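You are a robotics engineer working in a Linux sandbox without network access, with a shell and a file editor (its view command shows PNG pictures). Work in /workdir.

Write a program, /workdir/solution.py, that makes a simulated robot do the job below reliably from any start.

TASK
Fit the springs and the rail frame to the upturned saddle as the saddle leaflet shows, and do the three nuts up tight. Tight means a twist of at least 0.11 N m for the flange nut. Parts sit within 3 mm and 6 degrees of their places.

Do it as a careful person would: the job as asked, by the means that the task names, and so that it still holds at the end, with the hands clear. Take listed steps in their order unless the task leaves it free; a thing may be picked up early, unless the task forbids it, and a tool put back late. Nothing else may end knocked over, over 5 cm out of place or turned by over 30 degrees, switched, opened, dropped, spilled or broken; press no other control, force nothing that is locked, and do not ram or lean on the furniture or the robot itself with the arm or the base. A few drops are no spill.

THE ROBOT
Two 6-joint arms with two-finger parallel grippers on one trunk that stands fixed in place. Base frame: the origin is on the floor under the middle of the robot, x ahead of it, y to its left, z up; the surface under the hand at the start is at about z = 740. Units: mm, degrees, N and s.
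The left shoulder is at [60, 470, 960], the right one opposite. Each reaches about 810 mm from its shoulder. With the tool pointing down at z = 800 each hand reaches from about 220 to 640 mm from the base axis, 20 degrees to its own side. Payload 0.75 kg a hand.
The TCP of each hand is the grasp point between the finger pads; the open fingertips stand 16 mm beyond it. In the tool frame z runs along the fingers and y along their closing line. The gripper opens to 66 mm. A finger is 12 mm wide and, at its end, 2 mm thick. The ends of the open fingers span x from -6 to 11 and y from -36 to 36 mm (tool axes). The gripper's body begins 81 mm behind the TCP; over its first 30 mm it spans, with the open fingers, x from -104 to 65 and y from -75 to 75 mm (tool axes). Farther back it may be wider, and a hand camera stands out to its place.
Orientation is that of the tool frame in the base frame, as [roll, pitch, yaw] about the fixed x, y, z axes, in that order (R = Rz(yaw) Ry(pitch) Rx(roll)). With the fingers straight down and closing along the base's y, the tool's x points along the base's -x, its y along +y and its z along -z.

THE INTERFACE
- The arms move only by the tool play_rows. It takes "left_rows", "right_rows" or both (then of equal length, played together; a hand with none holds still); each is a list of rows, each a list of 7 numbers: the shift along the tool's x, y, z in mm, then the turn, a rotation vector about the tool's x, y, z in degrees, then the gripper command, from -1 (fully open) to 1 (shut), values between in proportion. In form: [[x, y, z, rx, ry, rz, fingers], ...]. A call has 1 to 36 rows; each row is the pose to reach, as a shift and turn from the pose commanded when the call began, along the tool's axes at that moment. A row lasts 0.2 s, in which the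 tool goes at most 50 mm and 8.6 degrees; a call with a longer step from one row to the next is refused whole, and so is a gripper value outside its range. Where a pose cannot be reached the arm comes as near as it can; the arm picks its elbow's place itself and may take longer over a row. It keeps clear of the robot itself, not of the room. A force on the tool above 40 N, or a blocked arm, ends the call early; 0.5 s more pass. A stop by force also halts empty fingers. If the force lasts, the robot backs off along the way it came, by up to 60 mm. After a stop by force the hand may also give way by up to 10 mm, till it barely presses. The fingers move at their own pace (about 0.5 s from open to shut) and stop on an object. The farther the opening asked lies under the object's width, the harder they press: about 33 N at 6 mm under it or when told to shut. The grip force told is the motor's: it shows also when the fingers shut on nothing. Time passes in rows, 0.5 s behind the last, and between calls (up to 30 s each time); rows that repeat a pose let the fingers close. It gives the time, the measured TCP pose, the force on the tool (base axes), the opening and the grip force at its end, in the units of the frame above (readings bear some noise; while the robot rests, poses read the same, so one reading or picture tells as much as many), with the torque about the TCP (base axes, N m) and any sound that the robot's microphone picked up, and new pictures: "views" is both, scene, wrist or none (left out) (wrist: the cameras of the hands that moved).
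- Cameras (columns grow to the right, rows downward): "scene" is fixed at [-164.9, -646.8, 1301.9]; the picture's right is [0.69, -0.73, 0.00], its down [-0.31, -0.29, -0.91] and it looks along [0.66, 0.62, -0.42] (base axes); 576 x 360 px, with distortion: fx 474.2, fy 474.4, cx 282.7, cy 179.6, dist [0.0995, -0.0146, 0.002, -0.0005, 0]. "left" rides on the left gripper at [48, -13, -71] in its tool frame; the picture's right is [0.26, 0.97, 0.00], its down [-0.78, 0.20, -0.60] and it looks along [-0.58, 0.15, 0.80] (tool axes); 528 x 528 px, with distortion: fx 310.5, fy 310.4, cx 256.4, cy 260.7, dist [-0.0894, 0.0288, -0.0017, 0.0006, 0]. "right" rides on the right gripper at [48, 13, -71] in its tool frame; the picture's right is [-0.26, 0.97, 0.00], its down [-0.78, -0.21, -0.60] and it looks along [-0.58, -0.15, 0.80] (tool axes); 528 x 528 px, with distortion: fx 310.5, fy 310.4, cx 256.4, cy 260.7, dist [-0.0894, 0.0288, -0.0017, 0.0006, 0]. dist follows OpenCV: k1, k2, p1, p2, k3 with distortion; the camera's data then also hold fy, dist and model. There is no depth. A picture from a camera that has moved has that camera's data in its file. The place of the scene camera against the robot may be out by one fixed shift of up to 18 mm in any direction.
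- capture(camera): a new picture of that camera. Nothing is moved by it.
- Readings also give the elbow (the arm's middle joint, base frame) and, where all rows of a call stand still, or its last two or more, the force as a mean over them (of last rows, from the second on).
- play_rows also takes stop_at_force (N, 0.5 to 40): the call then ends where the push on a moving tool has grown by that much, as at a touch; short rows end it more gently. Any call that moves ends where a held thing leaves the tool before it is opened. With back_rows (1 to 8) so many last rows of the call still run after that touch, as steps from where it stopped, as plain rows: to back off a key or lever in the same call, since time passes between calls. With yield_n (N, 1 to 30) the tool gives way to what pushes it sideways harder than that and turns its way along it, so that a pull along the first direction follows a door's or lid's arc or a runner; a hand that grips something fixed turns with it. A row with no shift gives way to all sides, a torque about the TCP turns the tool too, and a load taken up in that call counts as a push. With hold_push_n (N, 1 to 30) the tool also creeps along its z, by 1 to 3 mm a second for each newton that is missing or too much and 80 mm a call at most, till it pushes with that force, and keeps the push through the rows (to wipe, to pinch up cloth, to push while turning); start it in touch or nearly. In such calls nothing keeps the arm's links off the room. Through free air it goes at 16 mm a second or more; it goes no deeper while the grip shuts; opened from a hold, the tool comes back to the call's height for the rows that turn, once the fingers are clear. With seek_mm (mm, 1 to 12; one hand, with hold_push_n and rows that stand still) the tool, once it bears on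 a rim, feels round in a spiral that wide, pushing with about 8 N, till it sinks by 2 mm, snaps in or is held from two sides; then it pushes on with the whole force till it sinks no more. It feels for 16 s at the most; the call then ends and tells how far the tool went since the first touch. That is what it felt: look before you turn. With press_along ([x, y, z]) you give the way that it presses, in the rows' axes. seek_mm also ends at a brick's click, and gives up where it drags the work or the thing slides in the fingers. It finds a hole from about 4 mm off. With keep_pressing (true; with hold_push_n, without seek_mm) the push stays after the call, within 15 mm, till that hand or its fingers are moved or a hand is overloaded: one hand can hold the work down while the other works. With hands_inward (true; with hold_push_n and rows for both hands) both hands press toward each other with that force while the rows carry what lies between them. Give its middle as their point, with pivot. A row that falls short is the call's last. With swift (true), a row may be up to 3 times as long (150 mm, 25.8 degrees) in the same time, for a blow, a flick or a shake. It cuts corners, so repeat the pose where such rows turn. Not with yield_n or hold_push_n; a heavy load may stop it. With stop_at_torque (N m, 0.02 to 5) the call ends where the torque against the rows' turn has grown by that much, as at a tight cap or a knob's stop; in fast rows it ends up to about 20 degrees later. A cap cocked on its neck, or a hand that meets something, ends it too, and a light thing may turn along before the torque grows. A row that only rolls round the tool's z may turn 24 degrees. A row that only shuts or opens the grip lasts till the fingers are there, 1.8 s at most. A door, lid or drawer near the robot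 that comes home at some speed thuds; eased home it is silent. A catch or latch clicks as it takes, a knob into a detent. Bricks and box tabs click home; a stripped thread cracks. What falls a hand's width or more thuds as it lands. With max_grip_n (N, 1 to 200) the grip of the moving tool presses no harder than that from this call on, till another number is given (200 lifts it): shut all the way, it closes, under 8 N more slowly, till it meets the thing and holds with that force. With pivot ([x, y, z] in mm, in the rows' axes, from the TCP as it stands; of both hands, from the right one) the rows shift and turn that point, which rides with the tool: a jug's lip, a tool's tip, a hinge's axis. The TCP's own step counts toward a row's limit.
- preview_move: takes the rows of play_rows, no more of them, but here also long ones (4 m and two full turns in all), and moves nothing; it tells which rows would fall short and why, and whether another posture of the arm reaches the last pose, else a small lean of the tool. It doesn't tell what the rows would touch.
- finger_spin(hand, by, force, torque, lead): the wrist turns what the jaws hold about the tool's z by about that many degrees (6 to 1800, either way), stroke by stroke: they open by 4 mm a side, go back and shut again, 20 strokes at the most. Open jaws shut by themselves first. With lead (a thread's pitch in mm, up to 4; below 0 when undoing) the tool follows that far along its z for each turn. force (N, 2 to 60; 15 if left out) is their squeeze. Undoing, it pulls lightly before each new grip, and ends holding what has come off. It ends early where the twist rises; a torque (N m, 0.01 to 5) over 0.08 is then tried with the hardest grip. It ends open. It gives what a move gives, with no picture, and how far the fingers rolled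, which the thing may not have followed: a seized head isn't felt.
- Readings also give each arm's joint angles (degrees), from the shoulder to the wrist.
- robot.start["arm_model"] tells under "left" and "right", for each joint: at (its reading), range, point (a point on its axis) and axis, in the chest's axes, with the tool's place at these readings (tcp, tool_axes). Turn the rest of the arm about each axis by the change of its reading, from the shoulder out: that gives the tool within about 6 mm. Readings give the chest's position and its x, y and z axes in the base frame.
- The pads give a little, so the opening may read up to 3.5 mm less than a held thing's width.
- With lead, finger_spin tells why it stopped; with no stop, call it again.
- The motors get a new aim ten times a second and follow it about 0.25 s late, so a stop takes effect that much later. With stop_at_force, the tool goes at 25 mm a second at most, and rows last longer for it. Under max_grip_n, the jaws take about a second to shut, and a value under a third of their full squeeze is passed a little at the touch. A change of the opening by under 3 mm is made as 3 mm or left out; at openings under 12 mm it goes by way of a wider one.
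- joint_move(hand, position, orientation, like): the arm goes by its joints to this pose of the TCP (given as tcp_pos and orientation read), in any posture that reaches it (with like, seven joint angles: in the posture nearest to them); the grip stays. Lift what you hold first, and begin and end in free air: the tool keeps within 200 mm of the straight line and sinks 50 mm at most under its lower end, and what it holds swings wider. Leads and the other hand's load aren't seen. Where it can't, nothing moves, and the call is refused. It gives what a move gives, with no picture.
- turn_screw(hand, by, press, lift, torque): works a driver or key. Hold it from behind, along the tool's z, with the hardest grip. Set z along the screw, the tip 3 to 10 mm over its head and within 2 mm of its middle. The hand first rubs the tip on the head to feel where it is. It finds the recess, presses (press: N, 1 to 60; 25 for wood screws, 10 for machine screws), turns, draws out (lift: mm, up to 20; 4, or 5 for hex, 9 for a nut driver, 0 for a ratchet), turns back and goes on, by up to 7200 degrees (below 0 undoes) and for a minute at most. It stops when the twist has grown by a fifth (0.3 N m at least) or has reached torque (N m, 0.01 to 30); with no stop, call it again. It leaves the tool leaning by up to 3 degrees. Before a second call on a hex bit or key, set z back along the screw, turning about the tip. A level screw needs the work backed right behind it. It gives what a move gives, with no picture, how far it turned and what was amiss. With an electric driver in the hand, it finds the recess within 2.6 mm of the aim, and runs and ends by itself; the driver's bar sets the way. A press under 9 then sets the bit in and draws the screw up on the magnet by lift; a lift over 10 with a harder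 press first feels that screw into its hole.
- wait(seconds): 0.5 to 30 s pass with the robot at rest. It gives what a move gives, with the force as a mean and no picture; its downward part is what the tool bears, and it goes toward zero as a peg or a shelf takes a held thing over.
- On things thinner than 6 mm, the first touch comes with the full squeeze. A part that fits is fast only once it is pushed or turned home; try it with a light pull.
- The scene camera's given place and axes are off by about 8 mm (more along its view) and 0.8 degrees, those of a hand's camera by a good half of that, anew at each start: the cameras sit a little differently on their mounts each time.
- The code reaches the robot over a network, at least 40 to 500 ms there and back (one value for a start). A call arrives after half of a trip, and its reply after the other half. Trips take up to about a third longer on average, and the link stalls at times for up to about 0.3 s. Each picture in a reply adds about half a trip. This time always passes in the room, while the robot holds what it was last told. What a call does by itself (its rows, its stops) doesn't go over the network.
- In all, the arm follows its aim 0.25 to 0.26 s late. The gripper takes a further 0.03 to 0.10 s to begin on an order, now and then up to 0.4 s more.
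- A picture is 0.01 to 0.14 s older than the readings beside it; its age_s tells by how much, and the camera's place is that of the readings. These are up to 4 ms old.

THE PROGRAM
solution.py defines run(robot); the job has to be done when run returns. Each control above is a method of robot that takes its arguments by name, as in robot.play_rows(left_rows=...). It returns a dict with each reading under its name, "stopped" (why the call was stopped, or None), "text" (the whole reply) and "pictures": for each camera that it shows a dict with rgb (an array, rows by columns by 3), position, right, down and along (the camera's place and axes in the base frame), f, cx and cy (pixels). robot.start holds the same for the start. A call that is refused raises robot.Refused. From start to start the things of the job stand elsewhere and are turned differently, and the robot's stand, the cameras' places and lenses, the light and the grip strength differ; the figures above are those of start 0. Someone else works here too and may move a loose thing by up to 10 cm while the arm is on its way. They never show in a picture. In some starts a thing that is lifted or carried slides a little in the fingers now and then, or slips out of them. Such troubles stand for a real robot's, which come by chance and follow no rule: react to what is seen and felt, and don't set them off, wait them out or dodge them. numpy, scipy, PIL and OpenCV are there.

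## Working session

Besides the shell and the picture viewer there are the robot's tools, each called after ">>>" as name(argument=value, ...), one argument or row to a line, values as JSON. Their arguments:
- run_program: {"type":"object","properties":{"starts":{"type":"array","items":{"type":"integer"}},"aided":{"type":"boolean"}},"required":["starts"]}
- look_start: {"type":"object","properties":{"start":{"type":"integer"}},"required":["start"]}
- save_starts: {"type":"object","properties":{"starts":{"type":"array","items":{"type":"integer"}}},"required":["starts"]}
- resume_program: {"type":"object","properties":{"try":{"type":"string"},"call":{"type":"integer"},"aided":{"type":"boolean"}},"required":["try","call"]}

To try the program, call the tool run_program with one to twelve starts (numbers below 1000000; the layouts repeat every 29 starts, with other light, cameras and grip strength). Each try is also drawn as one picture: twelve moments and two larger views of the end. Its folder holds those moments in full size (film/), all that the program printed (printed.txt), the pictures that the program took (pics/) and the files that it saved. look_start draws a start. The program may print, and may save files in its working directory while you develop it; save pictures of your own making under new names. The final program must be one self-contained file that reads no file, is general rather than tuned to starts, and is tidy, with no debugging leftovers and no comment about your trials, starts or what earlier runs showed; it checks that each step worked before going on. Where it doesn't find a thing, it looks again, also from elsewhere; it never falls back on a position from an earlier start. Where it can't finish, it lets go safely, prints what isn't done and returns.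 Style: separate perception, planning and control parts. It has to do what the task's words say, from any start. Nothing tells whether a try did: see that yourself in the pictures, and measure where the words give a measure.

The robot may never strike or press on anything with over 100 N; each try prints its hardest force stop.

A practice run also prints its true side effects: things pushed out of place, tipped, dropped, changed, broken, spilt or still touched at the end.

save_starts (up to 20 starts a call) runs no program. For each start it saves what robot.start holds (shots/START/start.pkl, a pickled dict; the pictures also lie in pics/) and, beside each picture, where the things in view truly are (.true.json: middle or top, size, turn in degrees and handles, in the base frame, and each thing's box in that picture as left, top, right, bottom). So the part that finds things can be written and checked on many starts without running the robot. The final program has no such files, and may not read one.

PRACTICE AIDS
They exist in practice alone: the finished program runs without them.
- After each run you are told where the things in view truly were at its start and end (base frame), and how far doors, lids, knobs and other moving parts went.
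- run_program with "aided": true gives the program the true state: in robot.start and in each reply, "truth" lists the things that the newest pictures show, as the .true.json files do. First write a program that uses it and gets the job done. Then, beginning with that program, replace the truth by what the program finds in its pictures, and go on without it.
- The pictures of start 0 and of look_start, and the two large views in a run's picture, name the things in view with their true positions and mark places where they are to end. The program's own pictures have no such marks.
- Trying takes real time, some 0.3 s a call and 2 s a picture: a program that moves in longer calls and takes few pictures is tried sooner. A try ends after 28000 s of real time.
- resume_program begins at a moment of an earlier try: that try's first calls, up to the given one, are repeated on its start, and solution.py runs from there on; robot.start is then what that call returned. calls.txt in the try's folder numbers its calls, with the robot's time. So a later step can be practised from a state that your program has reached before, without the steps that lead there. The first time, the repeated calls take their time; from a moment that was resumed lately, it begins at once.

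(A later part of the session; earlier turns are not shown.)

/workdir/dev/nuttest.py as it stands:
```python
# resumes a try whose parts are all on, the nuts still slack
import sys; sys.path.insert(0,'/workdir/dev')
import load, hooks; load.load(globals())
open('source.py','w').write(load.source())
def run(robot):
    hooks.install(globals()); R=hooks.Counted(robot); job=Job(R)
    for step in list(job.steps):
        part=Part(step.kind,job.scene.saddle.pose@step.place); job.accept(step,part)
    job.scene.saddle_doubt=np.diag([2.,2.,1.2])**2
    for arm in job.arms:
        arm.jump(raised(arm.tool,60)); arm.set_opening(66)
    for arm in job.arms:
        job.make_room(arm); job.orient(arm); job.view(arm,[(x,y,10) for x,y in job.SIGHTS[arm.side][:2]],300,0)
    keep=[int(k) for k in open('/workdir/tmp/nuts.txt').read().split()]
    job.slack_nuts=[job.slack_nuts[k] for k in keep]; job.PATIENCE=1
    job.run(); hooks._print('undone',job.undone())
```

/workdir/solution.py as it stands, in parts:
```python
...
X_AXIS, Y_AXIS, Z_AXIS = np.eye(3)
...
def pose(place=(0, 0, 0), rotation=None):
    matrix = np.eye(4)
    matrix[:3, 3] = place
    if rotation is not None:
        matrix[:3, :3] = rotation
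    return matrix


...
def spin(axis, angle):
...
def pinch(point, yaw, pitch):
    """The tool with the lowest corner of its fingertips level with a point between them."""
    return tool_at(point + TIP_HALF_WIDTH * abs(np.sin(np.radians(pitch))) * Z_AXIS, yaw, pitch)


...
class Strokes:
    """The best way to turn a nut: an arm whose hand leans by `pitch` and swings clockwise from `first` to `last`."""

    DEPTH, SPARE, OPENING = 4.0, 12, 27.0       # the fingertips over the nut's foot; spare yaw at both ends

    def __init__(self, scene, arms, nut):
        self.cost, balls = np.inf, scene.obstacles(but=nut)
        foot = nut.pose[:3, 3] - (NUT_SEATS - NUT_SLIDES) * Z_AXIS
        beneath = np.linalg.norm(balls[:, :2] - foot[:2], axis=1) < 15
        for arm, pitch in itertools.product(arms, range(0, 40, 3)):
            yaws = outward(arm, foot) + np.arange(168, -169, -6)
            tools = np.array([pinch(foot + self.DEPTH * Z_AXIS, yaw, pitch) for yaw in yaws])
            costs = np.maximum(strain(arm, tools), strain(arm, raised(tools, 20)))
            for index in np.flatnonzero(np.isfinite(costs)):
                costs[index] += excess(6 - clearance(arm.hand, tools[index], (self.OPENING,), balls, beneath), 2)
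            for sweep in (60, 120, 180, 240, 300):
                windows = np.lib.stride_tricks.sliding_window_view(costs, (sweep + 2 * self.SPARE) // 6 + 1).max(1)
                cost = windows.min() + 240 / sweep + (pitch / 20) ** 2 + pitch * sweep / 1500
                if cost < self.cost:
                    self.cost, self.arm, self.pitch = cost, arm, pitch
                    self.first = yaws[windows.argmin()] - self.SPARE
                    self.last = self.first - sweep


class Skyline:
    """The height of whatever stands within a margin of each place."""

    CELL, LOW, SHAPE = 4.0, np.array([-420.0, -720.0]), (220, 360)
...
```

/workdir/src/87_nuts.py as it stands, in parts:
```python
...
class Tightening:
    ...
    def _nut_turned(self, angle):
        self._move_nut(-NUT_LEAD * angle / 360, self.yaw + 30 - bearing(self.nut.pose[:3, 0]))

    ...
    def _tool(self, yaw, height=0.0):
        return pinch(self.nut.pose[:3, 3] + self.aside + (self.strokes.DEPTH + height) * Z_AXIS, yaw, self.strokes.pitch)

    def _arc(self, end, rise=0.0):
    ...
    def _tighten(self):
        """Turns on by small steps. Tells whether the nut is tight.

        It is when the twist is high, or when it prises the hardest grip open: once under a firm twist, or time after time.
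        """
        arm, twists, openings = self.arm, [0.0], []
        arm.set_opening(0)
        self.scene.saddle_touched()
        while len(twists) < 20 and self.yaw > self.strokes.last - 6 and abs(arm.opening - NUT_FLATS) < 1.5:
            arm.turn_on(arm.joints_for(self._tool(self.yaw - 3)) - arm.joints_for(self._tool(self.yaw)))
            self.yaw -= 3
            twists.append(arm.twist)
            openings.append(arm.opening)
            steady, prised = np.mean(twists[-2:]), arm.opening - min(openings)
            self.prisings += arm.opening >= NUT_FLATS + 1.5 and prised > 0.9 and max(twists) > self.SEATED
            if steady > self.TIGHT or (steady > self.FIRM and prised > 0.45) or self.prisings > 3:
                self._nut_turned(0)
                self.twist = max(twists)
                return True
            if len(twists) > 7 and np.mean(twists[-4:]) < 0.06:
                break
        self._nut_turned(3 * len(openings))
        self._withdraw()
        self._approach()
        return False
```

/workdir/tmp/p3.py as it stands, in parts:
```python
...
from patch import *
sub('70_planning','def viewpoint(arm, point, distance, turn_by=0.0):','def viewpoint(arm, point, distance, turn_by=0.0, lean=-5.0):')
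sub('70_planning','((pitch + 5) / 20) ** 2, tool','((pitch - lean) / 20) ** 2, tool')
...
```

```bash
cd /workdir/dev && mv sheet.py picsheet.py && grep -n "sheet(" *.py | grep -v "^picsheet\|^nutsheet" | cut -c1-170 | head -8; cat > sheet.py <<'EOF'
import cv2, numpy as np
def sheet(ims,cols=4,path='/workdir/tmp/a.png',size=None):
    ims=[cv2.imread(i) if isinstance(i,str) else i for i in ims]
    h,w=(size,size) if size else ims[0].shape[:2]
    ims=[cv2.resize(i,(w,h)) for i in ims]
    while len(ims)%cols: ims.append(np.zeros_like(ims[0]))
    cv2.imwrite(path,np.vstack([np.hstack(ims[i:i+cols]) for i in range(0,len(ims),cols)]))
EOF
python3 travel.py 029 033 037 | sort -k2,2n -s | cut -c1-190
```

```text
geofit.py:65:sheet([overlay(Ps[i],B,crop=(0,0,528,400)) for i in (4,27,15,54,42,63)],'tmp/a.png',2,0.8)
t_leaf.py:19:sheet(ims,'/workdir/tmp/a.png',cols=2,scale=0.7)
t_ortho.py:17:    sheet([ortho(pics(r),-9) for r in sys.argv[1:]],'/workdir/tmp/a.png',cols=2,scale=0.9)
t_refit.py:10:sheet(ims,'/workdir/tmp/a.png',cols=3)
t_ring.py:10:sheet([rings(q,pose((-95,190,8)),[(21,0),(21,3),(14.3,3),(12.5,9),(4.5,9)]) for q in Ps],'/workdir/tmp/a.png',cols=2)
t_spring.py:22:sheet(ims,'/workdir/tmp/a.png',6)
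t_zoomfit.py:7:sheet(ims,'/workdir/tmp/a.png',cols=3)
029_174 -1 l p 0 gf 32.9 z0 54.0 z 46.0 travel [51, 52, 55, 58, 61, 63, 66, 65] tw [0.12, 0.12, 0.22, 0.16, 0.28, 0.27]
029_175 -1 r p 0 gf 32.8 z0 54.0 z 46.0 travel [87, 88, 90, 91] tw [0.26, 0.29]
029_176 -1 r p 0 gf 32.0 z0 54.0 z 46.0 travel [51, 52, 55, 57, 60, 63, 66, 69, 72, 75, 78, 81, 84, 87, 90, 92, 95, 98, 101, 104, 103] tw [0.14, 0.16, 0.18, 0.22, 0.22, 0.23, 0.28]
029_178 -1 r p 0 gf 33.5 z0 54.0 z 46.0 travel [51, 52, 54, 57, 60, 63, 66, 69, 71, 74, 77, 80, 83, 85, 88, 91, 92] tw [0.2, 0.22, 0.2, 0.2, 0.21, 0.24, 0.26]
029_179 -1 l p 0 gf 29.8 z0 54.0 z 46.0 travel [81, 83, 86, 89, 92, 95, 97, 101, 103, 106, 109, 110, 109, 110, 109, 110, 109] tw [0.21, 0.25, 0.2, 0.28, 0.2, 0.25, 0.26]
029_180 -1 r p 3 gf 33.0 z0 54.0 z 46.0 travel [111, 113, 116, 119, 122, 125, 128, 131, 133, 137, 139, 142, 145, 148, 151, 153, 154] tw [0.2, 0.19, 0.2, 0.2, 0.21, 0.28, 0.26]
029_181 -1 l p 0 gf 22.4 z0 54.0 z 46.0 travel [97, 98, 100, 103, 105, 107] tw [0.19, 0.21, 0.21, 0.26, 0.28]
029_184 -1 l p 0 gf 33.4 z0 54.0 z 46.0 travel [56, 58, 61, 64, 67, 70, 73, 76, 79, 81, 85, 87, 90, 93, 96, 99, 102, 105, 107, 110, 111, 115, 114, 115, 117, 120] tw [0.21, 0.25, 0.28]
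029_186 -1 l p 0 gf 24.0 z0 54.0 z 46.0 travel [77, 78, 81, 83, 86, 87] tw [0.25, 0.17, 0.26, 0.24]
029_190 -1 r p 0 gf 33.0 z0 54.0 z 46.0 travel [17, 19, 22, 25, 28, 30, 34, 36, 39, 42, 45, 48, 51, 54, 57, 59, 63, 65, 68, 71, 90, 91, 94, 96, 99, 101, 102, 101, 102, 101, 102] tw [0.17, 0.
029_191 -1 l p 0 gf 23.5 z0 54.0 z 46.0 travel [123, 124, 127, 130, 132, 135, 138, 141] tw [0.13, 0.2, 0.28, 0.18, 0.24, 0.26, 0.25]
029_196 -1 r p 3 gf 21.9 z0 54.0 z 46.0 travel [106, 107, 109, 112, 115] tw [0.23, 0.23, 0.26, 0.25]
033_215 -1 l p 0 gf 33.1 z0 54.0 z 46.0 travel [92, 94, 97, 100, 103, 105, 108, 109, 108, 109, 108, 109] tw [0.24, 0.19, 0.21, 0.2, 0.22, 0.32]
033_219 -1 r p 0 gf 33.1 z0 54.0 z 46.0 travel [112, 113, 115] tw [0.22, 0.31]
033_220 -1 l p 0 gf 27.2 z0 54.0 z 46.0 travel [84, 86, 89] tw [0.22, 0.29]
033_221 -1 r p 0 gf 27.1 z0 54.0 z 46.0 travel [34, 36, 39, 41, 45, 47, 50, 53, 56, 59, 61, 64, 67, 70, 73, 76, 78, 81, 84, 87, 90, 92, 94, 95, 94] tw [0.2, 0.25, 0.27]
033_225 -1 r p 3 gf 33.0 z0 54.0 z 46.0 travel [86, 88, 91, 94, 97, 100, 103, 106] tw [0.18, 0.16, 0.21, 0.21, 0.25, 0.22, 0.28]
033_226 -1 r p 0 gf 30.3 z0 54.0 z 46.0 travel [38, 40, 43, 46, 48, 51, 54, 57, 60, 63, 65, 68, 71, 74, 77, 79, 82, 85] tw [0.14, 0.17, 0.19, 0.21, 0.18, 0.28, 0.24]
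033_227 -1 l p 0 gf 20.8 z0 54.0 z 46.0 travel [52, 51, 53, 55, 58, 61, 64, 66, 69, 72, 75, 78, 80, 81, 80, 81, 80, 81] tw [0.17, 0.13, 0.2, 0.2, 0.16, 0.24, 0.26]
033_228 -1 r p 0 gf 33.2 z0 54.0 z 46.0 travel [64, 66, 69, 72, 74, 77, 80, 83, 85, 86, 85, 86] tw [0.19, 0.27, 0.21, 0.24, 0.23, 0.21, 0.29]
033_230 -1 r p 0 gf 33.1 z0 54.0 z 46.0 travel [47, 49, 51, 54, 57, 59, 62, 65, 68, 71, 74] tw [0.21, 0.22, 0.27, 0.16, 0.26, 0.23, 0.27]
033_231 -1 r p 0 gf 33.5 z0 54.0 z 46.0 travel [54, 53, 54, 57, 60, 63, 66, 68, 71, 74, 77, 78] tw [0.19, 0.17, 0.2, 0.24, 0.24, 0.25, 0.26]
033_235 -1 l p 0 gf 30.0 z0 54.0 z 46.0 travel [52, 54, 56, 59, 62, 65, 68, 70, 73, 74, 73, 74, 73, 74, 73] tw [0.22, 0.21, 0.25, 0.19, 0.22, 0.28, 0.26]
033_239 -1 l p 0 gf 29.2 z0 54.0 z 46.0 travel [82, 84, 86, 89, 90, 89, 90, 89] tw [0.22, 0.22, 0.26, 0.25]
029_174 0 r p 0 gf 33.0 z0 24.0 z 16.0 travel [138, 137, 138, 140, 141] tw [0.28, 0.39]
029_175 0 r p 0 gf 32.8 z0 24.0 z 16.0 travel [10, 9, 10, 12, 14, 17, 19] tw [-0.03, 0.12, 0.17, 0.2, 0.22, 0.24, 0.31]
029_176 0 r p 0 gf 32.4 z0 24.0 z 16.0 travel [-4, -5, -6, -4, -2, 1] tw [-0.04, 0.02, 0.17, 0.18, 0.24, 0.29]
029_178 0 r p 0 gf 32.9 z0 24.0 z 16.0 travel [1, 3] tw [0.24, 0.26]
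029_179 0 r p 18 gf 29.9 z0 24.0 z 16.0 travel [-4, -3, 0, 3, 4, 6] tw [0.14, 0.15, 0.16, 0.26, 0.24]
029_180 0 r p 0 gf 33.2 z0 24.0 z 16.0 travel [-1, -2, -3, -2, -1, 1] tw [0.04, 0.17, 0.21, 0.32]
029_181 0 r p 6 gf 21.6 z0 24.0 z 16.0 travel [0, 1, 2, 4, 5] tw [0.16, 0.23, 0.22, 0.21, 0.17]
029_184 0 r p 0 gf 33.5 z0 24.0 z 16.0 travel [4, 6, 8] tw [0.18, 0.24, 0.32]
029_186 0 r p 0 gf 23.7 z0 24.0 z 16.0 travel [-3, -1, 1, 3, 5] tw [0.14, 0.16, 0.22, 0.25, 0.26]
029_190 0 r p 0 gf 33.2 z0 24.0 z 16.0 travel [2, 3, 6] tw [0.24, 0.29]
029_191 0 r p 0 gf 23.0 z0 24.0 z 16.0 travel [26, 27, 28] tw [0.26, 0.3]
029_196 0 r p 0 gf 21.5 z0 24.0 z 16.0 travel [49, 50, 52, 53, 54, 55] tw [0.22, 0.24, 0.2, 0.24, 0.2]
033_215 0 r p 0 gf 33.0 z0 24.0 z 16.0 travel [5, 6, 7] tw [0.03, 0.14, 0.22, 0.3]
033_219 0 r p 0 gf 33.2 z0 24.0 z 16.0 travel [-4, -5, -4, -2, 1, 3, 5] tw [0.03, 0.19, 0.22, 0.15, 0.3, 0.28]
033_220 0 r p 0 gf 27.0 z0 24.0 z 16.0 travel [2, 3, 5] tw [0.13, 0.24, 0.28]
033_221 0 r p 0 gf 27.4 z0 24.0 z 16.0 travel [3, 4, 6, 7] tw [0.25, 0.24, 0.24, 0.24]
033_225 0 r p 0 gf 33.4 z0 24.0 z 16.0 travel [4, 6, 8] tw [0.21, 0.25, 0.3]
033_226 0 r p 0 gf 30.3 z0 24.0 z 16.0 travel [3, 5] tw [0.24, 0.29]
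033_227 0 r p 0 gf 21.1 z0 24.0 z 16.0 travel [12, 13, 14, 16, 18] tw [-0.0, -0.02, 0.06, 0.12, 0.23, 0.24, 0.3]
033_228 0 r p 0 gf 32.9 z0 24.0 z 16.0 travel [7, 6, 7, 8] tw [0.15, 0.2, 0.36]
033_230 0 r p 0 gf 32.9 z0 24.0 z 16.0 travel [1, 3, 5] tw [0.12, 0.19, 0.29, 0.34]
033_231 0 r p 0 gf 32.8 z0 24.0 z 16.0 travel [-3, -1, 1, 3] tw [0.15, 0.27, 0.26]
033_235 0 r p 9 gf 29.6 z0 24.0 z 16.0 travel [12, 14, 17, 19, 22, 24] tw [0.15, 0.2, 0.21, 0.27, 0.26]
033_239 0 r p 9 gf 28.6 z0 24.0 z 16.0 travel [14, 16, 19, 21] tw [0.19, 0.24, 0.29]
029_174 1 l p 12 gf 33.2 z0 54.0 z 46.0 travel [104, 105, 107, 108, 107, 108, 107] tw [0.29, 0.29]
029_175 1 r p 27 gf 32.8 z0 54.0 z 46.0 travel [47, 50, 53, 55, 58, 61, 64, 66, 69, 72, 75, 78, 81, 83, 87, 90, 92, 96, 98, 101, 104, 107, 110, 113, 116, 115, 114, 115, 114, 115, 114, 115] t
029_176 1 r p 27 gf 31.8 z0 54.0 z 46.0 travel [90, 91, 94, 96, 99, 102, 105, 107, 110, 113, 116, 118, 120, 121, 122, 123, 122, 123, 122, 123, 122, 123] tw [0.14, 0.22, 0.22, 0.24, 0.2, 0.22
029_178 1 r p 27 gf 32.9 z0 54.0 z 46.0 travel [29, 31, 33, 36, 39, 42, 45, 48, 51, 54, 57, 60, 63, 66, 69, 72, 75, 77, 80, 83, 108, 109, 110, 112, 115, 118, 117, 118, 117, 118, 117] tw [0.1
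029_179 1 l p 15 gf 30.7 z0 54.0 z 46.0 travel [47, 48, 50, 52, 56, 57, 60, 63, 66, 69, 72, 74, 77, 80, 82, 86, 88, 91, 94, 95, 94] tw [0.19, 0.14, 0.21, 0.2, 0.19, 0.26, 0.26]
029_180 1 r p 30 gf 33.0 z0 54.0 z 46.0 travel [86, 87, 89, 92, 95, 98, 100, 104, 106, 109, 112, 115, 117, 120, 123, 125, 128, 131, 133, 136, 137, 138, 139, 138, 139, 138] tw [0.22, 0.35]
029_181 1 l p 24 gf 22.1 z0 54.0 z 46.0 travel [81, 82, 83, 84, 85, 86, 87, 88, 90, 91, 92, 93, 94, 93, 94, 93, 94, 93, 94, 93, 94] tw [0.12, 0.2, 0.3, 0.12]
029_184 1 l p 12 gf 33.1 z0 54.0 z 46.0 travel [77, 79, 82, 85, 88, 90, 93, 96, 99, 102, 104, 107, 106, 107, 106, 107] tw [0.22, 0.23, 0.25, 0.24, 0.22, 0.27, 0.3]
029_186 1 l p 15 gf 23.9 z0 54.0 z 46.0 travel [104, 105, 107, 108, 109, 108, 109, 108, 109] tw [0.14, 0.22, 0.22, 0.19, 0.23]
029_190 1 r p 0 gf 33.1 z0 54.0 z 46.0 travel [219, 221, 223, 226, 229, 231, 234, 237, -120, -117, -115, -112, -110, -107, -104, -101, -99, -96, -93, -92, -93, -92, -93] tw [0.23, 0.18, 0.21
029_191 1 l p 9 gf 23.2 z0 54.0 z 46.0 travel [103, 104, 106, 107, 108, 107, 108, 107, 108] tw [0.25, 0.24, 0.22, 0.24]
029_196 1 r p 30 gf 22.5 z0 54.0 z 46.0 travel [83, 84, 85, 86, 87, 88, 89, 90, 92, 93, 94, 95, 96, 97, 96, 97, 98, 99, 100, 101, 102, 103, 102, 103, 102, 103, 102, 103, 102] tw [0.14, 0.17,
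033_215 1 l p 15 gf 33.3 z0 54.0 z 46.0 travel [99, 100, 103, 102, 103, 102, 103] tw [0.27, 0.26]
033_219 1 r p 0 gf 32.9 z0 54.0 z 46.0 travel [31, 33, 36, 39, 41, 45, 47, 50, 53, 56, 59, 62, 64, 68, 70, 73, 76, 79, 82, 85, 91, 92, 95, 97] tw [0.24, 0.25, 0.25]
033_220 1 l p 9 gf 27.0 z0 54.0 z 46.0 travel [106, 105, 106, 107, 109, 112] tw [0.07, 0.18, 0.19, 0.3, 0.24]
033_221 1 r p 0 gf 26.5 z0 54.0 z 46.0 travel [15, 16, 19, 22, 25, 27, 30, 33, 36, 39, 42, 45, 48, 51, 53, 56, 59, 62, 64, 67, 74, 75, 77, 80, 83, 85, 88, 87, 88, 87, 88, 87, 88, 87, 88] tw 
033_225 1 r p 30 gf 32.7 z0 54.0 z 46.0 travel [47, 48, 49, 52, 54, 57, 60, 63, 65, 69, 72, 74, 77, 80, 83, 86, 88, 92, 95, 96, 97, 99, 102, 104, 107, 110, 113, 116, 118, 120, 123, 125, 126,
033_226 1 r p 15 gf 30.1 z0 54.0 z 46.0 travel [94, 97, 99, 102, 105, 107, 110, 113, 112, 113, 112] tw [0.21, 0.2, 0.23, 0.23, 0.26, 0.24, 0.28]
033_227 1 l p 12 gf 21.2 z0 54.0 z 46.0 travel [93, 94, 97, 99, 102, 103, 104, 103, 104, 103, 104, 103, 104] tw [0.18, 0.19, 0.21, 0.19, 0.23, 0.19, 0.19]
033_228 1 r p 15 gf 33.0 z0 54.0 z 46.0 travel [91, 93, 95, 98, 101, 104, 106, 109, 112, 115, 119, 122, 124, 127, 129, 132, 135, 134, 135, 134, 135, 134] tw [0.13, 0.14, 0.16, 0.23, 0.22, 0.
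033_230 1 r p 3 gf 32.7 z0 54.0 z 46.0 travel [122, 124, 127, 130, 133, 136, 139, 142, 144, 145, 144] tw [0.24, 0.21, 0.23, 0.17, 0.24, 0.26, 0.26]
033_231 1 r p 27 gf 33.1 z0 54.0 z 46.0 travel [116, 118, 120, 123, 126, 127, 126, 127, 126] tw [0.18, 0.17, 0.23, 0.27, 0.26]
033_235 1 l p 0 gf 29.9 z0 54.0 z 46.0 travel [100, 102, 104, 103] tw [0.12, 0.25, 0.3]
033_239 1 l p 24 gf 29.5 z0 54.0 z 46.0 travel [93, 92, 93, 95, 94, 95] tw [0.11, 0.2, 0.31]
037_260 1 r p 27 gf 22.2 z0 54.0 z 46.0 travel [85, 86, 88, 91, 94, 96, 99, 100, 99, 100, 101, 102, 103, 104, 105, 106, 107, 109, 110, 111, 112, 111] tw [0.19, 0.21, 0.13, 0.15, 0.14, 0.09]
```

```bash
cd /workdir && python3 - <<'EOF'
def sub(f,a,b):
    p=f'src/{f}.py'; s=open(p).read(); assert s.count(a)==1,(f,a,s.count(a)); open(p,'w').write(s.replace(a,b))
sub('70_planning','''            tools = np.array([pinch(foot + self.DEPTH * Z_AXIS, yaw, pitch) for yaw in yaws])
''','''            tools = np.array([self.tool(foot, yaw, pitch) for yaw in yaws])
''')
sub('70_planning','''                    self.last = self.first - sweep
''','''                    self.last = self.first - sweep

    def tool(self, foot, yaw, pitch):
        """Leaning fingers reach a little past the stud, so that they bear on both corners of their flats."""
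        return pinch(foot + spin(2, yaw) @ (self.PAST * np.sin(np.radians(pitch)), 0, self.DEPTH), yaw, pitch)
''')
sub('70_planning','''    DEPTH, SPARE, OPENING = 4.0, 12, 27.0       # the fingertips over the nut's foot; spare yaw at both ends
''','''    DEPTH, PAST = 4.0, 9.0      # the fingertips over the nut's foot, and beyond its axis if they lay level
    SPARE, OPENING = 12, 27.0   # spare yaw at both ends
''')
sub('87_nuts','''        return pinch(self.nut.pose[:3, 3] + self.aside + (self.strokes.DEPTH + height) * Z_AXIS, yaw, self.strokes.pitch)
''','''        return self.strokes.tool(self.nut.pose[:3, 3] + self.aside + height * Z_AXIS, yaw, self.strokes.pitch)
''')
sub('87_nuts','''        arm, twists, openings = self.arm, [0.0], []
''','''        arm, twists, openings, start = self.arm, [0.0], [], self.yaw
''')
sub('87_nuts','''        self._nut_turned(3 * len(openings))
''','''        followed = 3 * sum(opening < min(openings) + 0.25 for opening in openings)      # till the fingers were prised
        self.yaw = start - followed
        if followed:
            self._nut_turned(followed)
''')
EOF
sed -n '/def _tighten/,$p' src/87_nuts.py; cp dev/nuttest.py solution.py
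```

```text
    def _tighten(self):
        """Turns on by small steps. Tells whether the nut is tight.

        It is when the twist is high, or when it prises the hardest grip open: once under a firm twist, or time after time.
        """
        arm, twists, openings, start = self.arm, [0.0], [], self.yaw
        arm.set_opening(0)
        self.scene.saddle_touched()
        while len(twists) < 20 and self.yaw > self.strokes.last - 6 and abs(arm.opening - NUT_FLATS) < 1.5:
            arm.turn_on(arm.joints_for(self._tool(self.yaw - 3)) - arm.joints_for(self._tool(self.yaw)))
            self.yaw -= 3
            twists.append(arm.twist)
            openings.append(arm.opening)
            steady, prised = np.mean(twists[-2:]), arm.opening - min(openings)
            self.prisings += arm.opening >= NUT_FLATS + 1.5 and prised > 0.9 and max(twists) > self.SEATED
            if steady > self.TIGHT or (steady > self.FIRM and prised > 0.45) or self.prisings > 3:
                self._nut_turned(0)
                self.twist = max(twists)
                return True
            if len(twists) > 7 and np.mean(twists[-4:]) < 0.06:
                break
        followed = 3 * sum(opening < min(openings) + 0.25 for opening in openings)      # till the fingers were prised
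        self.yaw = start - followed
        if followed:
            self._nut_turned(followed)
        self._withdraw()
        self._approach()
        return False
```

>>> resume_program(
  try="035_start260",
  call=203,
  aided=true,
)

```text
start 260: the program ran to its end; ended at 1022 s after 238 calls; force stops 0; side effects: none; picture: runs/038_start260/film.png
truly, at the start (base frame, mm): spring cup middle [385.0, 100.0, 761.0], turned -90.0 degrees; spring cup middle [385.0, 240.0, 757.0], turned -90.0 degrees; large coil spring middle [307.0, 289.0, 774.0], turned 74.0 degrees; spring cup middle [460.0, 100.0, 761.0], turned -90.0 degrees; spring cup middle [460.0, 240.0, 757.0], turned -90.0 degrees; large coil spring middle [601.0, 124.0, 779.0], turned 167.0 degrees; small nose spring middle [332.0, 188.0, 769.0], turned -75.0 degrees; rail frame middle [411.0, -353.0, 764.0], turned -176.0 degrees; cross brace middle [550.0, 195.0, 760.0], turned -90.0 degrees; flange nut middle [555.0, -267.0, 762.0], turned -90.0 degrees; flange nut middle [555.0, -329.0, 762.0], turned -90.0 degrees; flange nut middle [555.0, -391.0, 762.0], turned -90.0 degrees; saddle top middle [455.0, -85.0, 805.0], turned -90.0 degrees; saddle board middle [480.0, -90.0, 764.0], turned -90.0 degrees
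truly, at the end (base frame, mm): spring cup middle [517.0, -11.0, 776.0], turned -122.0 degrees; spring cup middle [397.0, -7.0, 833.0], turned -166.0 degrees; large coil spring middle [398.0, -7.0, 805.0], turned -31.0 degrees; spring cup middle [397.0, -7.0, 776.0], turned -76.0 degrees; spring cup middle [517.0, -11.0, 833.0], turned -159.0 degrees; large coil spring middle [516.0, -11.0, 805.0], turned 136.0 degrees; small nose spring middle [451.0, -179.0, 792.0], turned -67.0 degrees; rail frame middle [455.0, -94.0, 837.0], turned -92.0 degrees; cross brace middle [457.0, -8.0, 844.0], turned -2.0 degrees; flange nut middle [398.0, -7.0, 859.0], turned -59.0 degrees; flange nut middle [517.0, -11.0, 851.0], turned -125.0 degrees; flange nut middle [452.0, -179.0, 829.0], turned -76.0 degrees; saddle board middle [480.0, -90.0, 764.0], turned -90.0 degrees; saddle top middle [455.0, -85.0, 805.0], turned -92.0 degrees
c236 The flange nut on the far stud is tight: the twist reads 0.17 N m.
undone []
```

```bash
cd /workdir; ls; ls old | tail; diff -r src old/src_035; wc -l old/solution_035.py; cd dev; python3 travel.py 037 038
```

```text
dev
old
pics
runs
shots
solution.py
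src
start0
tmp
src_016
src_020
src_022
src_023
src_027
src_029
src_030pre
src_033
src_035
src_a
diff -r src/70_planning.py old/src_035/70_planning.py
300,301c300
<     DEPTH, PAST = 4.0, 9.0      # the fingertips over the nut's foot, and beyond its axis if they lay level
<     SPARE, OPENING = 12, 27.0   # spare yaw at both ends
---
>     DEPTH, SPARE, OPENING = 4.0, 12, 27.0       # the fingertips over the nut's foot; spare yaw at both ends
309c308
<             tools = np.array([self.tool(foot, yaw, pitch) for yaw in yaws])
---
>             tools = np.array([pinch(foot + self.DEPTH * Z_AXIS, yaw, pitch) for yaw in yaws])
320,323d318
< 
<     def tool(self, foot, yaw, pitch):
<         """Leaning fingers reach a little past the stud, so that they bear on both corners of their flats."""
<         return pinch(foot + spin(2, yaw) @ (self.PAST * np.sin(np.radians(pitch)), 0, self.DEPTH), yaw, pitch)
diff -r src/87_nuts.py old/src_035/87_nuts.py
77c77
<         return self.strokes.tool(self.nut.pose[:3, 3] + self.aside + height * Z_AXIS, yaw, self.strokes.pitch)
---
>         return pinch(self.nut.pose[:3, 3] + self.aside + (self.strokes.DEPTH + height) * Z_AXIS, yaw, self.strokes.pitch)
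126c126
<         arm, twists, openings, start = self.arm, [0.0], [], self.yaw
---
>         arm, twists, openings = self.arm, [0.0], []
142,145c142
<         followed = 3 * sum(opening < min(openings) + 0.25 for opening in openings)      # till the fingers were prised
<         self.yaw = start - followed
<         if followed:
<             self._nut_turned(followed)
---
>         self._nut_turned(3 * len(openings))
2651 old/solution_035.py
037_260 1 r p 27 gf 22.2 z0 54.0 z 46.0 travel [85, 86, 88, 91, 94, 96, 99, 100, 99, 100, 101, 102, 103, 104, 105, 106, 107, 109, 110, 111, 112, 111] tw [0.19, 0.21, 0.13, 0.15, 0.14, 0.09]
038_260 1 r p 30 gf 21.5 z0 54.0 z 46.0 travel [42, 43, 44, 47, 50, 52, 56, 58, 61, 63, 66, 68, 71, 74, 76, 78, 79, 80, 83, 84, 85, 86, 87, 88, 93, 94, 95, 96, 97, 98, 97, 98, 99, 100, 101, 102, 101, 102, 103, 104, 105, 106, 107, 108] tw [0.17, 0.13, 0.09, 0.17, 0.17, 0.15]
```

```bash
cd /workdir; for r in 037 038; do echo == $r; awk '/^STROKES/{n++} n==1' runs/${r}_start260/trace.txt | grep -E "STROKES|STROKE whole False|turn_on|TIGHT|set_opening 0|STOPPED" | cut -c1-220 | head -70; done
```

```text
== 037
STROKES right pitch 27 75..15 cost 8.1 nut [60.0 76.0 104.9]
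  r c104 t831 rt1420 tip [36.0 79.9 106.3] err [1.8 -2.3 3.0 -0.5 -0.4 60.5] q [39 -26 35 19 61 -38] F [-14 -11 0] tw 0.07 op 13.3 STOPPED
  STROKE whole False yaw 76 height 0.30 aside [0.1 -0.1]
  TIGHTEN
  set_opening 0 c111 t842 rt1430 -> 13.3 gf 22.3
  turn_on c112 t843 rt1434 tw 0.20 op 13.3 yaw 75.7 F [12 7 5]
  turn_on c113 t844 rt1438 tw 0.16 op 13.3 yaw 72.7 F [12 10 3]
  turn_on c114 t845 rt1441 tw 0.16 op 13.3 yaw 69.8 F [12 9 4]
  turn_on c115 t846 rt1445 tw 0.18 op 13.3 yaw 66.9 F [11 8 4]
  turn_on c116 t847 rt1448 tw 0.16 op 13.3 yaw 63.9 F [11 8 5]
  turn_on c117 t848 rt1452 tw 0.20 op 13.3 yaw 61.2 F [-1 -1 -0]
  turn_on c118 t849 rt1455 tw 0.11 op 13.6 yaw 57.5 F [12 9 3]
  turn_on c119 t850 rt1459 tw 0.15 op 14.0 yaw 54.6 F [14 12 2]
  turn_on c120 t851 rt1462 tw 0.16 op 14.3 yaw 51.3 F [14 13 2]
  turn_on c121 t852 rt1465 tw 0.15 op 14.3 yaw 48.5 F [6 5 -0]
  turn_on c122 t853 rt1469 tw 0.13 op 14.7 yaw 45.5 F [14 12 2]
  TIGHT False
  r c128 t863 rt1480 tip [37.6 79.3 104.9] err [1.3 -2.0 1.5 -0.1 -0.0 25.8] q [45 -30 43 -1 52 10] F [-1 -0 0] tw 0.01 op 15.0 STOPPED
  STROKE whole False yaw 41 height 0.18 aside [0.1 -0.0]
  TIGHTEN
  set_opening 0 c135 t874 rt1489 -> 15.0 gf 22.0
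  TIGHT False
  r c145 t895 rt1522 tip [37.6 79.2 104.2] err [1.7 -2.0 1.0 -0.3 -0.2 47.2] q [41 -29 41 13 55 -21] F [-13 -10 0] tw 0.03 op 13.3 STOPPED
  STROKE whole False yaw 62 height 0.11 aside [0.1 -0.0]
  TIGHTEN
  set_opening 0 c152 t906 rt1532 -> 12.9 gf 22.4
  turn_on c153 t907 rt1536 tw 0.17 op 13.3 yaw 60.2 F [9 7 5]
  turn_on c154 t908 rt1540 tw 0.17 op 13.3 yaw 57.9 F [10 7 5]
  turn_on c155 t909 rt1544 tw 0.16 op 13.6 yaw 54.3 F [11 10 3]
  turn_on c156 t910 rt1547 tw 0.15 op 14.0 yaw 51.2 F [6 6 1]
  turn_on c157 t911 rt1551 tw 0.09 op 14.3 yaw 48.4 F [10 10 2]
  turn_on c158 t912 rt1555 tw 0.16 op 14.3 yaw 45.3 F [6 6 0]
  turn_on c159 t913 rt1558 tw 0.09 op 14.7 yaw 42.2 F [6 7 -0]
  TIGHT False
  r c168 t933 rt1590 tip [38.4 79.3 102.2] err [1.6 -2.3 -1.2 -0.1 -0.2 44.3] q [42 -29 42 12 53 -17] F [-11 -10 1] tw -0.00 op 13.3 STOPPED
  STROKE whole False yaw 59 height 0.00 aside [0.2 -0.1]
  TIGHTEN
  set_opening 0 c175 t944 rt1601 -> 13.3 gf 22.0
  turn_on c176 t945 rt1604 tw 0.22 op 13.3 yaw 57.7 F [11 10 2]
  turn_on c177 t946 rt1608 tw 0.14 op 13.6 yaw 54.7 F [12 10 2]
  turn_on c178 t947 rt1611 tw 0.14 op 13.6 yaw 51.9 F [4 5 -0]
  turn_on c179 t948 rt1615 tw 0.17 op 14.0 yaw 48.9 F [12 10 3]
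  turn_on c180 t949 rt1618 tw 0.15 op 14.3 yaw 45.8 F [12 9 2]
  turn_on c181 t950 rt1622 tw 0.14 op 14.3 yaw 42.6 F [-1 -2 0]
  turn_on c182 t951 rt1626 tw 0.15 op 14.7 yaw 39.3 F [-4 -4 1]
  TIGHT False
  r c196 t991 rt1726 tip [36.9 78.0 103.9] err [0.9 -3.4 0.8 -0.6 0.3 37.4] q [43 -30 43 7 53 -7] F [-10 -10 1] tw 0.13 op 13.3 STOPPED
  STROKE whole False yaw 52 height 0.00 aside [0.1 0.1]
  TIGHTEN
  set_opening 0 c205 t1005 rt1740 -> 13.3 gf 22.2
  turn_on c206 t1006 rt1745 tw 0.19 op 13.3 yaw 50.8 F [8 8 3]
  turn_on c207 t1007 rt1750 tw 0.21 op 13.6 yaw 47.9 F [0 -1 1]
  turn_on c208 t1008 rt1754 tw 0.13 op 14.0 yaw 44.2 F [-1 -1 1]
  turn_on c209 t1009 rt1759 tw 0.15 op 14.0 yaw 41.8 F [-6 -7 -0]
  turn_on c210 t1010 rt1763 tw 0.14 op 14.3 yaw 38.1 F [-8 -11 -0]
  turn_on c211 t1011 rt1767 tw 0.09 op 14.7 yaw 35.1 F [-6 -7 0]
  TIGHT True
== 038
STROKES right pitch 30 75..15 cost 8.4 nut [60.0 76.0 104.9]
  r c102 t830 rt1463 tip [38.8 85.2 103.5] err [-0.1 -0.1 -0.3 -0.3 -0.2 45.2] q [41 -30 44 14 49 -20] F [-9 -8 -0] tw 0.03 op 13.3 STOPPED
  STROKE whole False yaw 60 height 0.50 aside [0.2 -0.1]
  TIGHTEN
  set_opening 0 c110 t842 rt1474 -> 13.3 gf 21.9
  turn_on c111 t843 rt1477 tw 0.17 op 13.3 yaw 56.7 F [9 7 6]
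  turn_on c112 t844 rt1481 tw 0.10 op 13.3 yaw 53.2 F [2 1 0]
  turn_on c113 t845 rt1484 tw 0.08 op 13.3 yaw 50.5 F [10 8 2]
  turn_on c114 t846 rt1488 tw 0.07 op 13.3 yaw 47.5 F [9 8 3]
  turn_on c115 t847 rt1492 tw 0.03 op 13.3 yaw 44.1 F [-5 -6 1]
  turn_on c116 t848 rt1496 tw 0.06 op 13.3 yaw 41.2 F [-6 -6 0]
  turn_on c117 t849 rt1499 tw 0.11 op 13.3 yaw 38.6 F [-7 -7 -1]
  turn_on c118 t850 rt1504 tw 0.09 op 13.3 yaw 35.3 F [0 -0 -0]
  turn_on c119 t851 rt1508 tw 0.09 op 13.3 yaw 32.1 F [-12 -13 1]
  turn_on c120 t852 rt1512 tw 0.12 op 13.3 yaw 29.3 F [-11 -14 1]
  turn_on c121 t853 rt1516 tw 0.14 op 13.3 yaw 26.6 F [-11 -14 0]
  turn_on c122 t854 rt1521 tw 0.14 op 13.3 yaw 23.5 F [-11 -15 0]
  turn_on c123 t855 rt1526 tw 0.09 op 13.3 yaw 20.5 F [-11 -14 -0]
  turn_on c124 t856 rt1532 tw 0.12 op 13.6 yaw 17.1 F [-13 -16 0]
  turn_on c125 t857 rt1537 tw 0.03 op 13.6 yaw 14.3 F [-12 -17 -1]
  turn_on c126 t858 rt1543 tw 0.09 op 14.0 yaw 11.2 F [-5 -7 0]
  turn_on c127 t859 rt1549 tw 0.11 op 14.3 yaw 8.3 F [-12 -16 -0]
  TIGHT False
  r c134 t873 rt1568 tip [38.0 82.3 102.4] err [-0.9 -0.4 -1.2 -0.4 -0.2 63.1] q [38 -27 37 24 58 -44] F [-14 -10 0] tw 0.05 op 13.6 STOPPED
  STROKE whole False yaw 78 height 0.31 aside [0.0 -0.1]
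  TIGHTEN
  set_opening 0 c141 t884 rt1582 -> 13.3 gf 21.3
  turn_on c142 t885 rt1587 tw 0.08 op 13.3 yaw 76.7 F [13 9 4]
  turn_on c143 t886 rt1593 tw 0.18 op 13.3 yaw 73.6 F [15 11 3]
  turn_on c144 t887 rt1599 tw 0.13 op 13.6 yaw 70.8 F [15 12 2]
  turn_on c145 t888 rt1605 tw 0.16 op 14.0 yaw 67.7 F [14 11 2]
  turn_on c146 t889 rt1611 tw 0.18 op 14.0 yaw 65.1 F [16 14 1]
  turn_on c147 t890 rt1617 tw 0.16 op 14.3 yaw 61.8 F [16 15 0]
  turn_on c148 t891 rt1623 tw 0.09 op 14.3 yaw 58.7 F [16 14 -1]
  turn_on c149 t892 rt1629 tw 0.13 op 14.7 yaw 55.9 F [9 10 -0]
  TIGHT False
  r c155 t903 rt1645 tip [38.5 83.2 102.7] err [-1.3 0.6 -1.0 -0.4 -0.5 55.9] q [40 -29 42 20 53 -35] F [-13 -10 0] tw -0.07 op 13.3 STOPPED
  STROKE whole False yaw 71 height 0.29 aside [0.1 -0.1]
  TIGHTEN
  set_opening 0 c162 t913 rt1658 -> 12.9 gf 21.8
  turn_on c163 t914 rt1663 tw 0.04 op 13.3 yaw 68.1 F [13 9 4]
  turn_on c164 t915 rt1669 tw 0.12 op 13.3 yaw 65.4 F [13 10 3]
  turn_on c165 t916 rt1675 tw 0.07 op 13.3 yaw 61.9 F [13 10 2]
  turn_on c166 t917 rt1679 tw 0.13 op 13.6 yaw 58.9 F [10 8 0]
  turn_on c167 t918 rt1684 tw 0.10 op 14.0 yaw 56.1 F [15 12 2]
  turn_on c168 t919 rt1689 tw 0.16 op 14.0 yaw 53.3 F [8 8 -1]
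  turn_on c169 t920 rt1693 tw 0.10 op 14.3 yaw 50.3 F [17 15 -0]
  turn_on c170 t921 rt1698 tw 0.16 op 14.3 yaw 47.4 F [16 15 -0]
  turn_on c171 t922 rt1704 tw 0.12 op 14.3 yaw 44.4 F [5 4 0]
  turn_on c172 t923 rt1709 tw 0.11 op 14.3 yaw 41.4 F [4 2 0]
  turn_on c173 t924 rt1715 tw 0.06 op 14.3 yaw 37.9 F [1 -0 -3]
  turn_on c174 t925 rt1718 tw -0.03 op 0.0 yaw 34.0 F [2 2 -0]
  TIGHT False
  r c181 t937 rt1737 tip [38.8 81.9 102.3] err [-0.6 -0.8 -1.3 -0.4 0.0 49.4] q [41 -30 44 17 51 -26] F [3 2 2] tw -0.04 op 13.3 STOPPED
  STROKE whole False yaw 65 height 0.27 aside [0.1 -0.1]
  TIGHTEN
  set_opening 0 c189 t950 rt1754 -> 13.3 gf 22.0
  turn_on c190 t951 rt1760 tw 0.14 op 13.6 yaw 61.9 F [12 10 2]
  turn_on c191 t952 rt1766 tw 0.13 op 13.6 yaw 58.9 F [12 9 2]
  turn_on c192 t953 rt1772 tw 0.17 op 14.0 yaw 55.5 F [8 6 0]
  turn_on c193 t954 rt1778 tw 0.10 op 14.3 yaw 52.8 F [12 10 1]
  turn_on c194 t955 rt1784 tw 0.06 op 14.3 yaw 49.3 F [3 2 -0]
  turn_on c195 t956 rt1790 tw 0.08 op 14.7 yaw 46.5 F [13 11 1]
  TIGHT False
  r c201 t967 rt1808 tip [39.4 83.4 104.5] err [-1.5 1.1 0.8 -0.8 -0.5 43.1] q [42 -31 45 11 48 -16] F [-9 -8 0] tw 0.13 op 13.6 STOPPED
  STROKE whole False yaw 59 height 0.25 aside [0.0 -0.0]
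  TIGHTEN
  set_opening 0 c208 t978 rt1822 -> 13.3 gf 22.2
  turn_on c209 t979 rt1828 tw 0.11 op 13.3 yaw 56.8 F [11 8 4]
  turn_on c210 t980 rt1834 tw 0.09 op 13.6 yaw 53.6 F [12 12 2]
```

```bash
cd /workdir; cat src/87_nuts.py
```

```text
# ======================================================================================
# Control: running a nut down its stud and tightening it
# ======================================================================================


class Tightening:
    """Turns a nut in strokes about its stud, taking a fresh grip on its flats for each."""

    SEATED, FIRM, TIGHT = 0.13, 0.18, 0.25      # N m; a reading holds up to 0.1 of the wrist's own friction

    def __init__(self, strokes, nut):
        self.strokes, self.nut, self.arm, self.scene = strokes, nut, strokes.arm, strokes.arm.scene
        tip = min(STUD_TIPS, key=lambda tip: length((tip - nut.place[:3, 3])[:2]))
        self.seat, self.aside, self.yaw, self.prisings = tip[2] - NUT_SEATS, np.zeros(3), strokes.first, 0
        self.twist = 0.0        # the highest reading of the last turns

    def run(self):
        self._approach()
        sweep, turned, misses = self.strokes.first - self.strokes.last, 0.0, 0
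        while turned < 12 * 360 and misses < 8:
            start, careful = self.yaw, self._height < 1.3 * NUT_LEAD
            end = max(self.strokes.last, start - 120) if careful else self.strokes.last
            whole = self._stroke(end, 7.0 if careful else 9.0 + 0.035 * sweep)
            on_flats = NUT_FLATS - 1.5 < self.arm.opening < NUT_FLATS + 3.2
            turned += start - self.yaw
            if on_flats:
                self._nut_turned(start - self.yaw)
            else:
                misses += 1
                self._move_nut(1.5 if self.arm.opening > NUT_FLATS else -1.0, 0)
            if whole and on_flats:
                self._swing_back(look=careful or turned // 200 != (turned - start + self.yaw) // 200)
            else:
                self._withdraw()
                self._approach()
                if not whole and self._tighten():
                    return self._check_height(self._withdraw(look=True))
                misses += not whole
        raise Setback("a flange nut does not come tight")

    # ---- where the nut is

    @property
    def _height(self):
        return self.nut.place[2, 3] - self.seat

    def _move_nut(self, rise, yaw):
        place = self.nut.place
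        z = np.clip(place[2, 3] + rise, self.seat, self.seat + NUT_SEATS - NUT_SLIDES + 1)
        self.nut.place = flat_pose(*place[:2, 3], z, bearing(place[:3, 0]) + yaw)
        self.nut.pose = self.scene.saddle.pose @ self.nut.place

    def _nut_turned(self, angle):
        self._move_nut(-NUT_LEAD * angle / 360, self.yaw + 30 - bearing(self.nut.pose[:3, 0]))

    def _sight(self, picture, yaw_doubt):
        fit = fit_body(self.nut, [picture], self.scene.bodies(but=self.nut), np.diag([0.8, 0.8, 0.5, 0.5, 0.5, yaw_doubt]))
        if fit.share > 0.4:
            twist = twist_between(self.nut.pose, fit.pose)
            self.aside = 0.6 * twist[:3] * (1, 1, 0)
            self._move_nut(0, twist[5])

    def _check_height(self, picture):
        where = self.scene.find_on_saddle(self.nut, [picture])
        if where is not None and where[2, 3] - self.scene.saddle.pose[2, 3] - self.seat > 5.5:
            self._move_nut(where[2, 3] - self.nut.pose[2, 3] - 1.5, 0)
            raise Setback("a flange nut is stuck above its seat")

    def _first_flats(self):
        """The first yaw in the hand's swing at which the fingers lie on two flats."""
        first = self.strokes.first + self.strokes.SPARE
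        return first - (first - bearing(self.nut.pose[:3, 0]) - 30) % 60

    # ---- moves

    def _tool(self, yaw, height=0.0):
        return self.strokes.tool(self.nut.pose[:3, 3] + self.aside + height * Z_AXIS, yaw, self.strokes.pitch)

    def _arc(self, end, rise=0.0):
        shares = np.linspace(0, 1, 2 + int(abs(end - self.yaw) / 4))[1:]
        return [self.arm.joints] + [self.arm.joints_for(self._tool(self.yaw + share * (end - self.yaw), share * rise))
                                    for share in shares]

    def _approach(self):
        arm = self.arm
        arm.grip, self.yaw = grip_for(self.strokes.OPENING), self._first_flats()
        arm.travel(self._tool(self.yaw, 24), 8)
        self._sight(arm.go(self._tool(self.yaw, 11), step=8, look=True), 15.0)
        self.yaw = self._first_flats()
        arm.go(self._tool(self.yaw), step=5)
        self._centre()

    def _centre(self):
        for _ in range(2):
            target = self._tool(self.yaw)
            if length((inverse(target) @ self.arm.tool)[:3, 3] * (1, 0.6, 1)) > 2.3:
                self.arm.go(target, step=5, learn=False)

    def _stroke(self, end, swing_step):
        """Grips and turns. Tells whether the nut gave way all along."""
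        middle = (self.yaw + end) / 2
        whole = self.arm.follow(self._arc(end, -NUT_LEAD * (self.yaw - end) / 360), swing_step=swing_step, opening=0,
                                learn=False, swift=True, stop_at_torque=self.SEATED)
        self.yaw = middle + wrapped(bearing(-self.arm.tool[:3, 0]) - middle)
        self.scene.saddle_touched()
        return whole

    def _swing_back(self, look):
        start = self._first_flats()
        if not self.arm.follow(self._arc(start), swing_step=18, opening=self.strokes.OPENING, look=look, swift=True):
            raise Setback(f"the {self.arm.side} arm was stopped at a flange nut")
        self.yaw = start
        if look:
            self._sight(self.arm.see(), 3.0)
        self._centre()

    def _withdraw(self, look=False):
        self.arm.set_opening(self.strokes.OPENING)
        return self.arm.rise(22, look)

    def _tighten(self):
        """Turns on by small steps. Tells whether the nut is tight.

        It is when the twist is high, or when it prises the hardest grip open: once under a firm twist, or time after time.
        """
        arm, twists, openings, start = self.arm, [0.0], [], self.yaw
        arm.set_opening(0)
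        self.scene.saddle_touched()
        while len(twists) < 20 and self.yaw > self.strokes.last - 6 and abs(arm.opening - NUT_FLATS) < 1.5:
            arm.turn_on(arm.joints_for(self._tool(self.yaw - 3)) - arm.joints_for(self._tool(self.yaw)))
            self.yaw -= 3
            twists.append(arm.twist)
            openings.append(arm.opening)
            steady, prised = np.mean(twists[-2:]), arm.opening - min(openings)
            self.prisings += arm.opening >= NUT_FLATS + 1.5 and prised > 0.9 and max(twists) > self.SEATED
            if steady > self.TIGHT or (steady > self.FIRM and prised > 0.45) or self.prisings > 3:
                self._nut_turned(0)
                self.twist = max(twists)
                return True
            if len(twists) > 7 and np.mean(twists[-4:]) < 0.06:
                break
        followed = 3 * sum(opening < min(openings) + 0.25 for opening in openings)      # till the fingers were prised
        self.yaw = start - followed
        if followed:
            self._nut_turned(followed)
        self._withdraw()
        self._approach()
        return False
```

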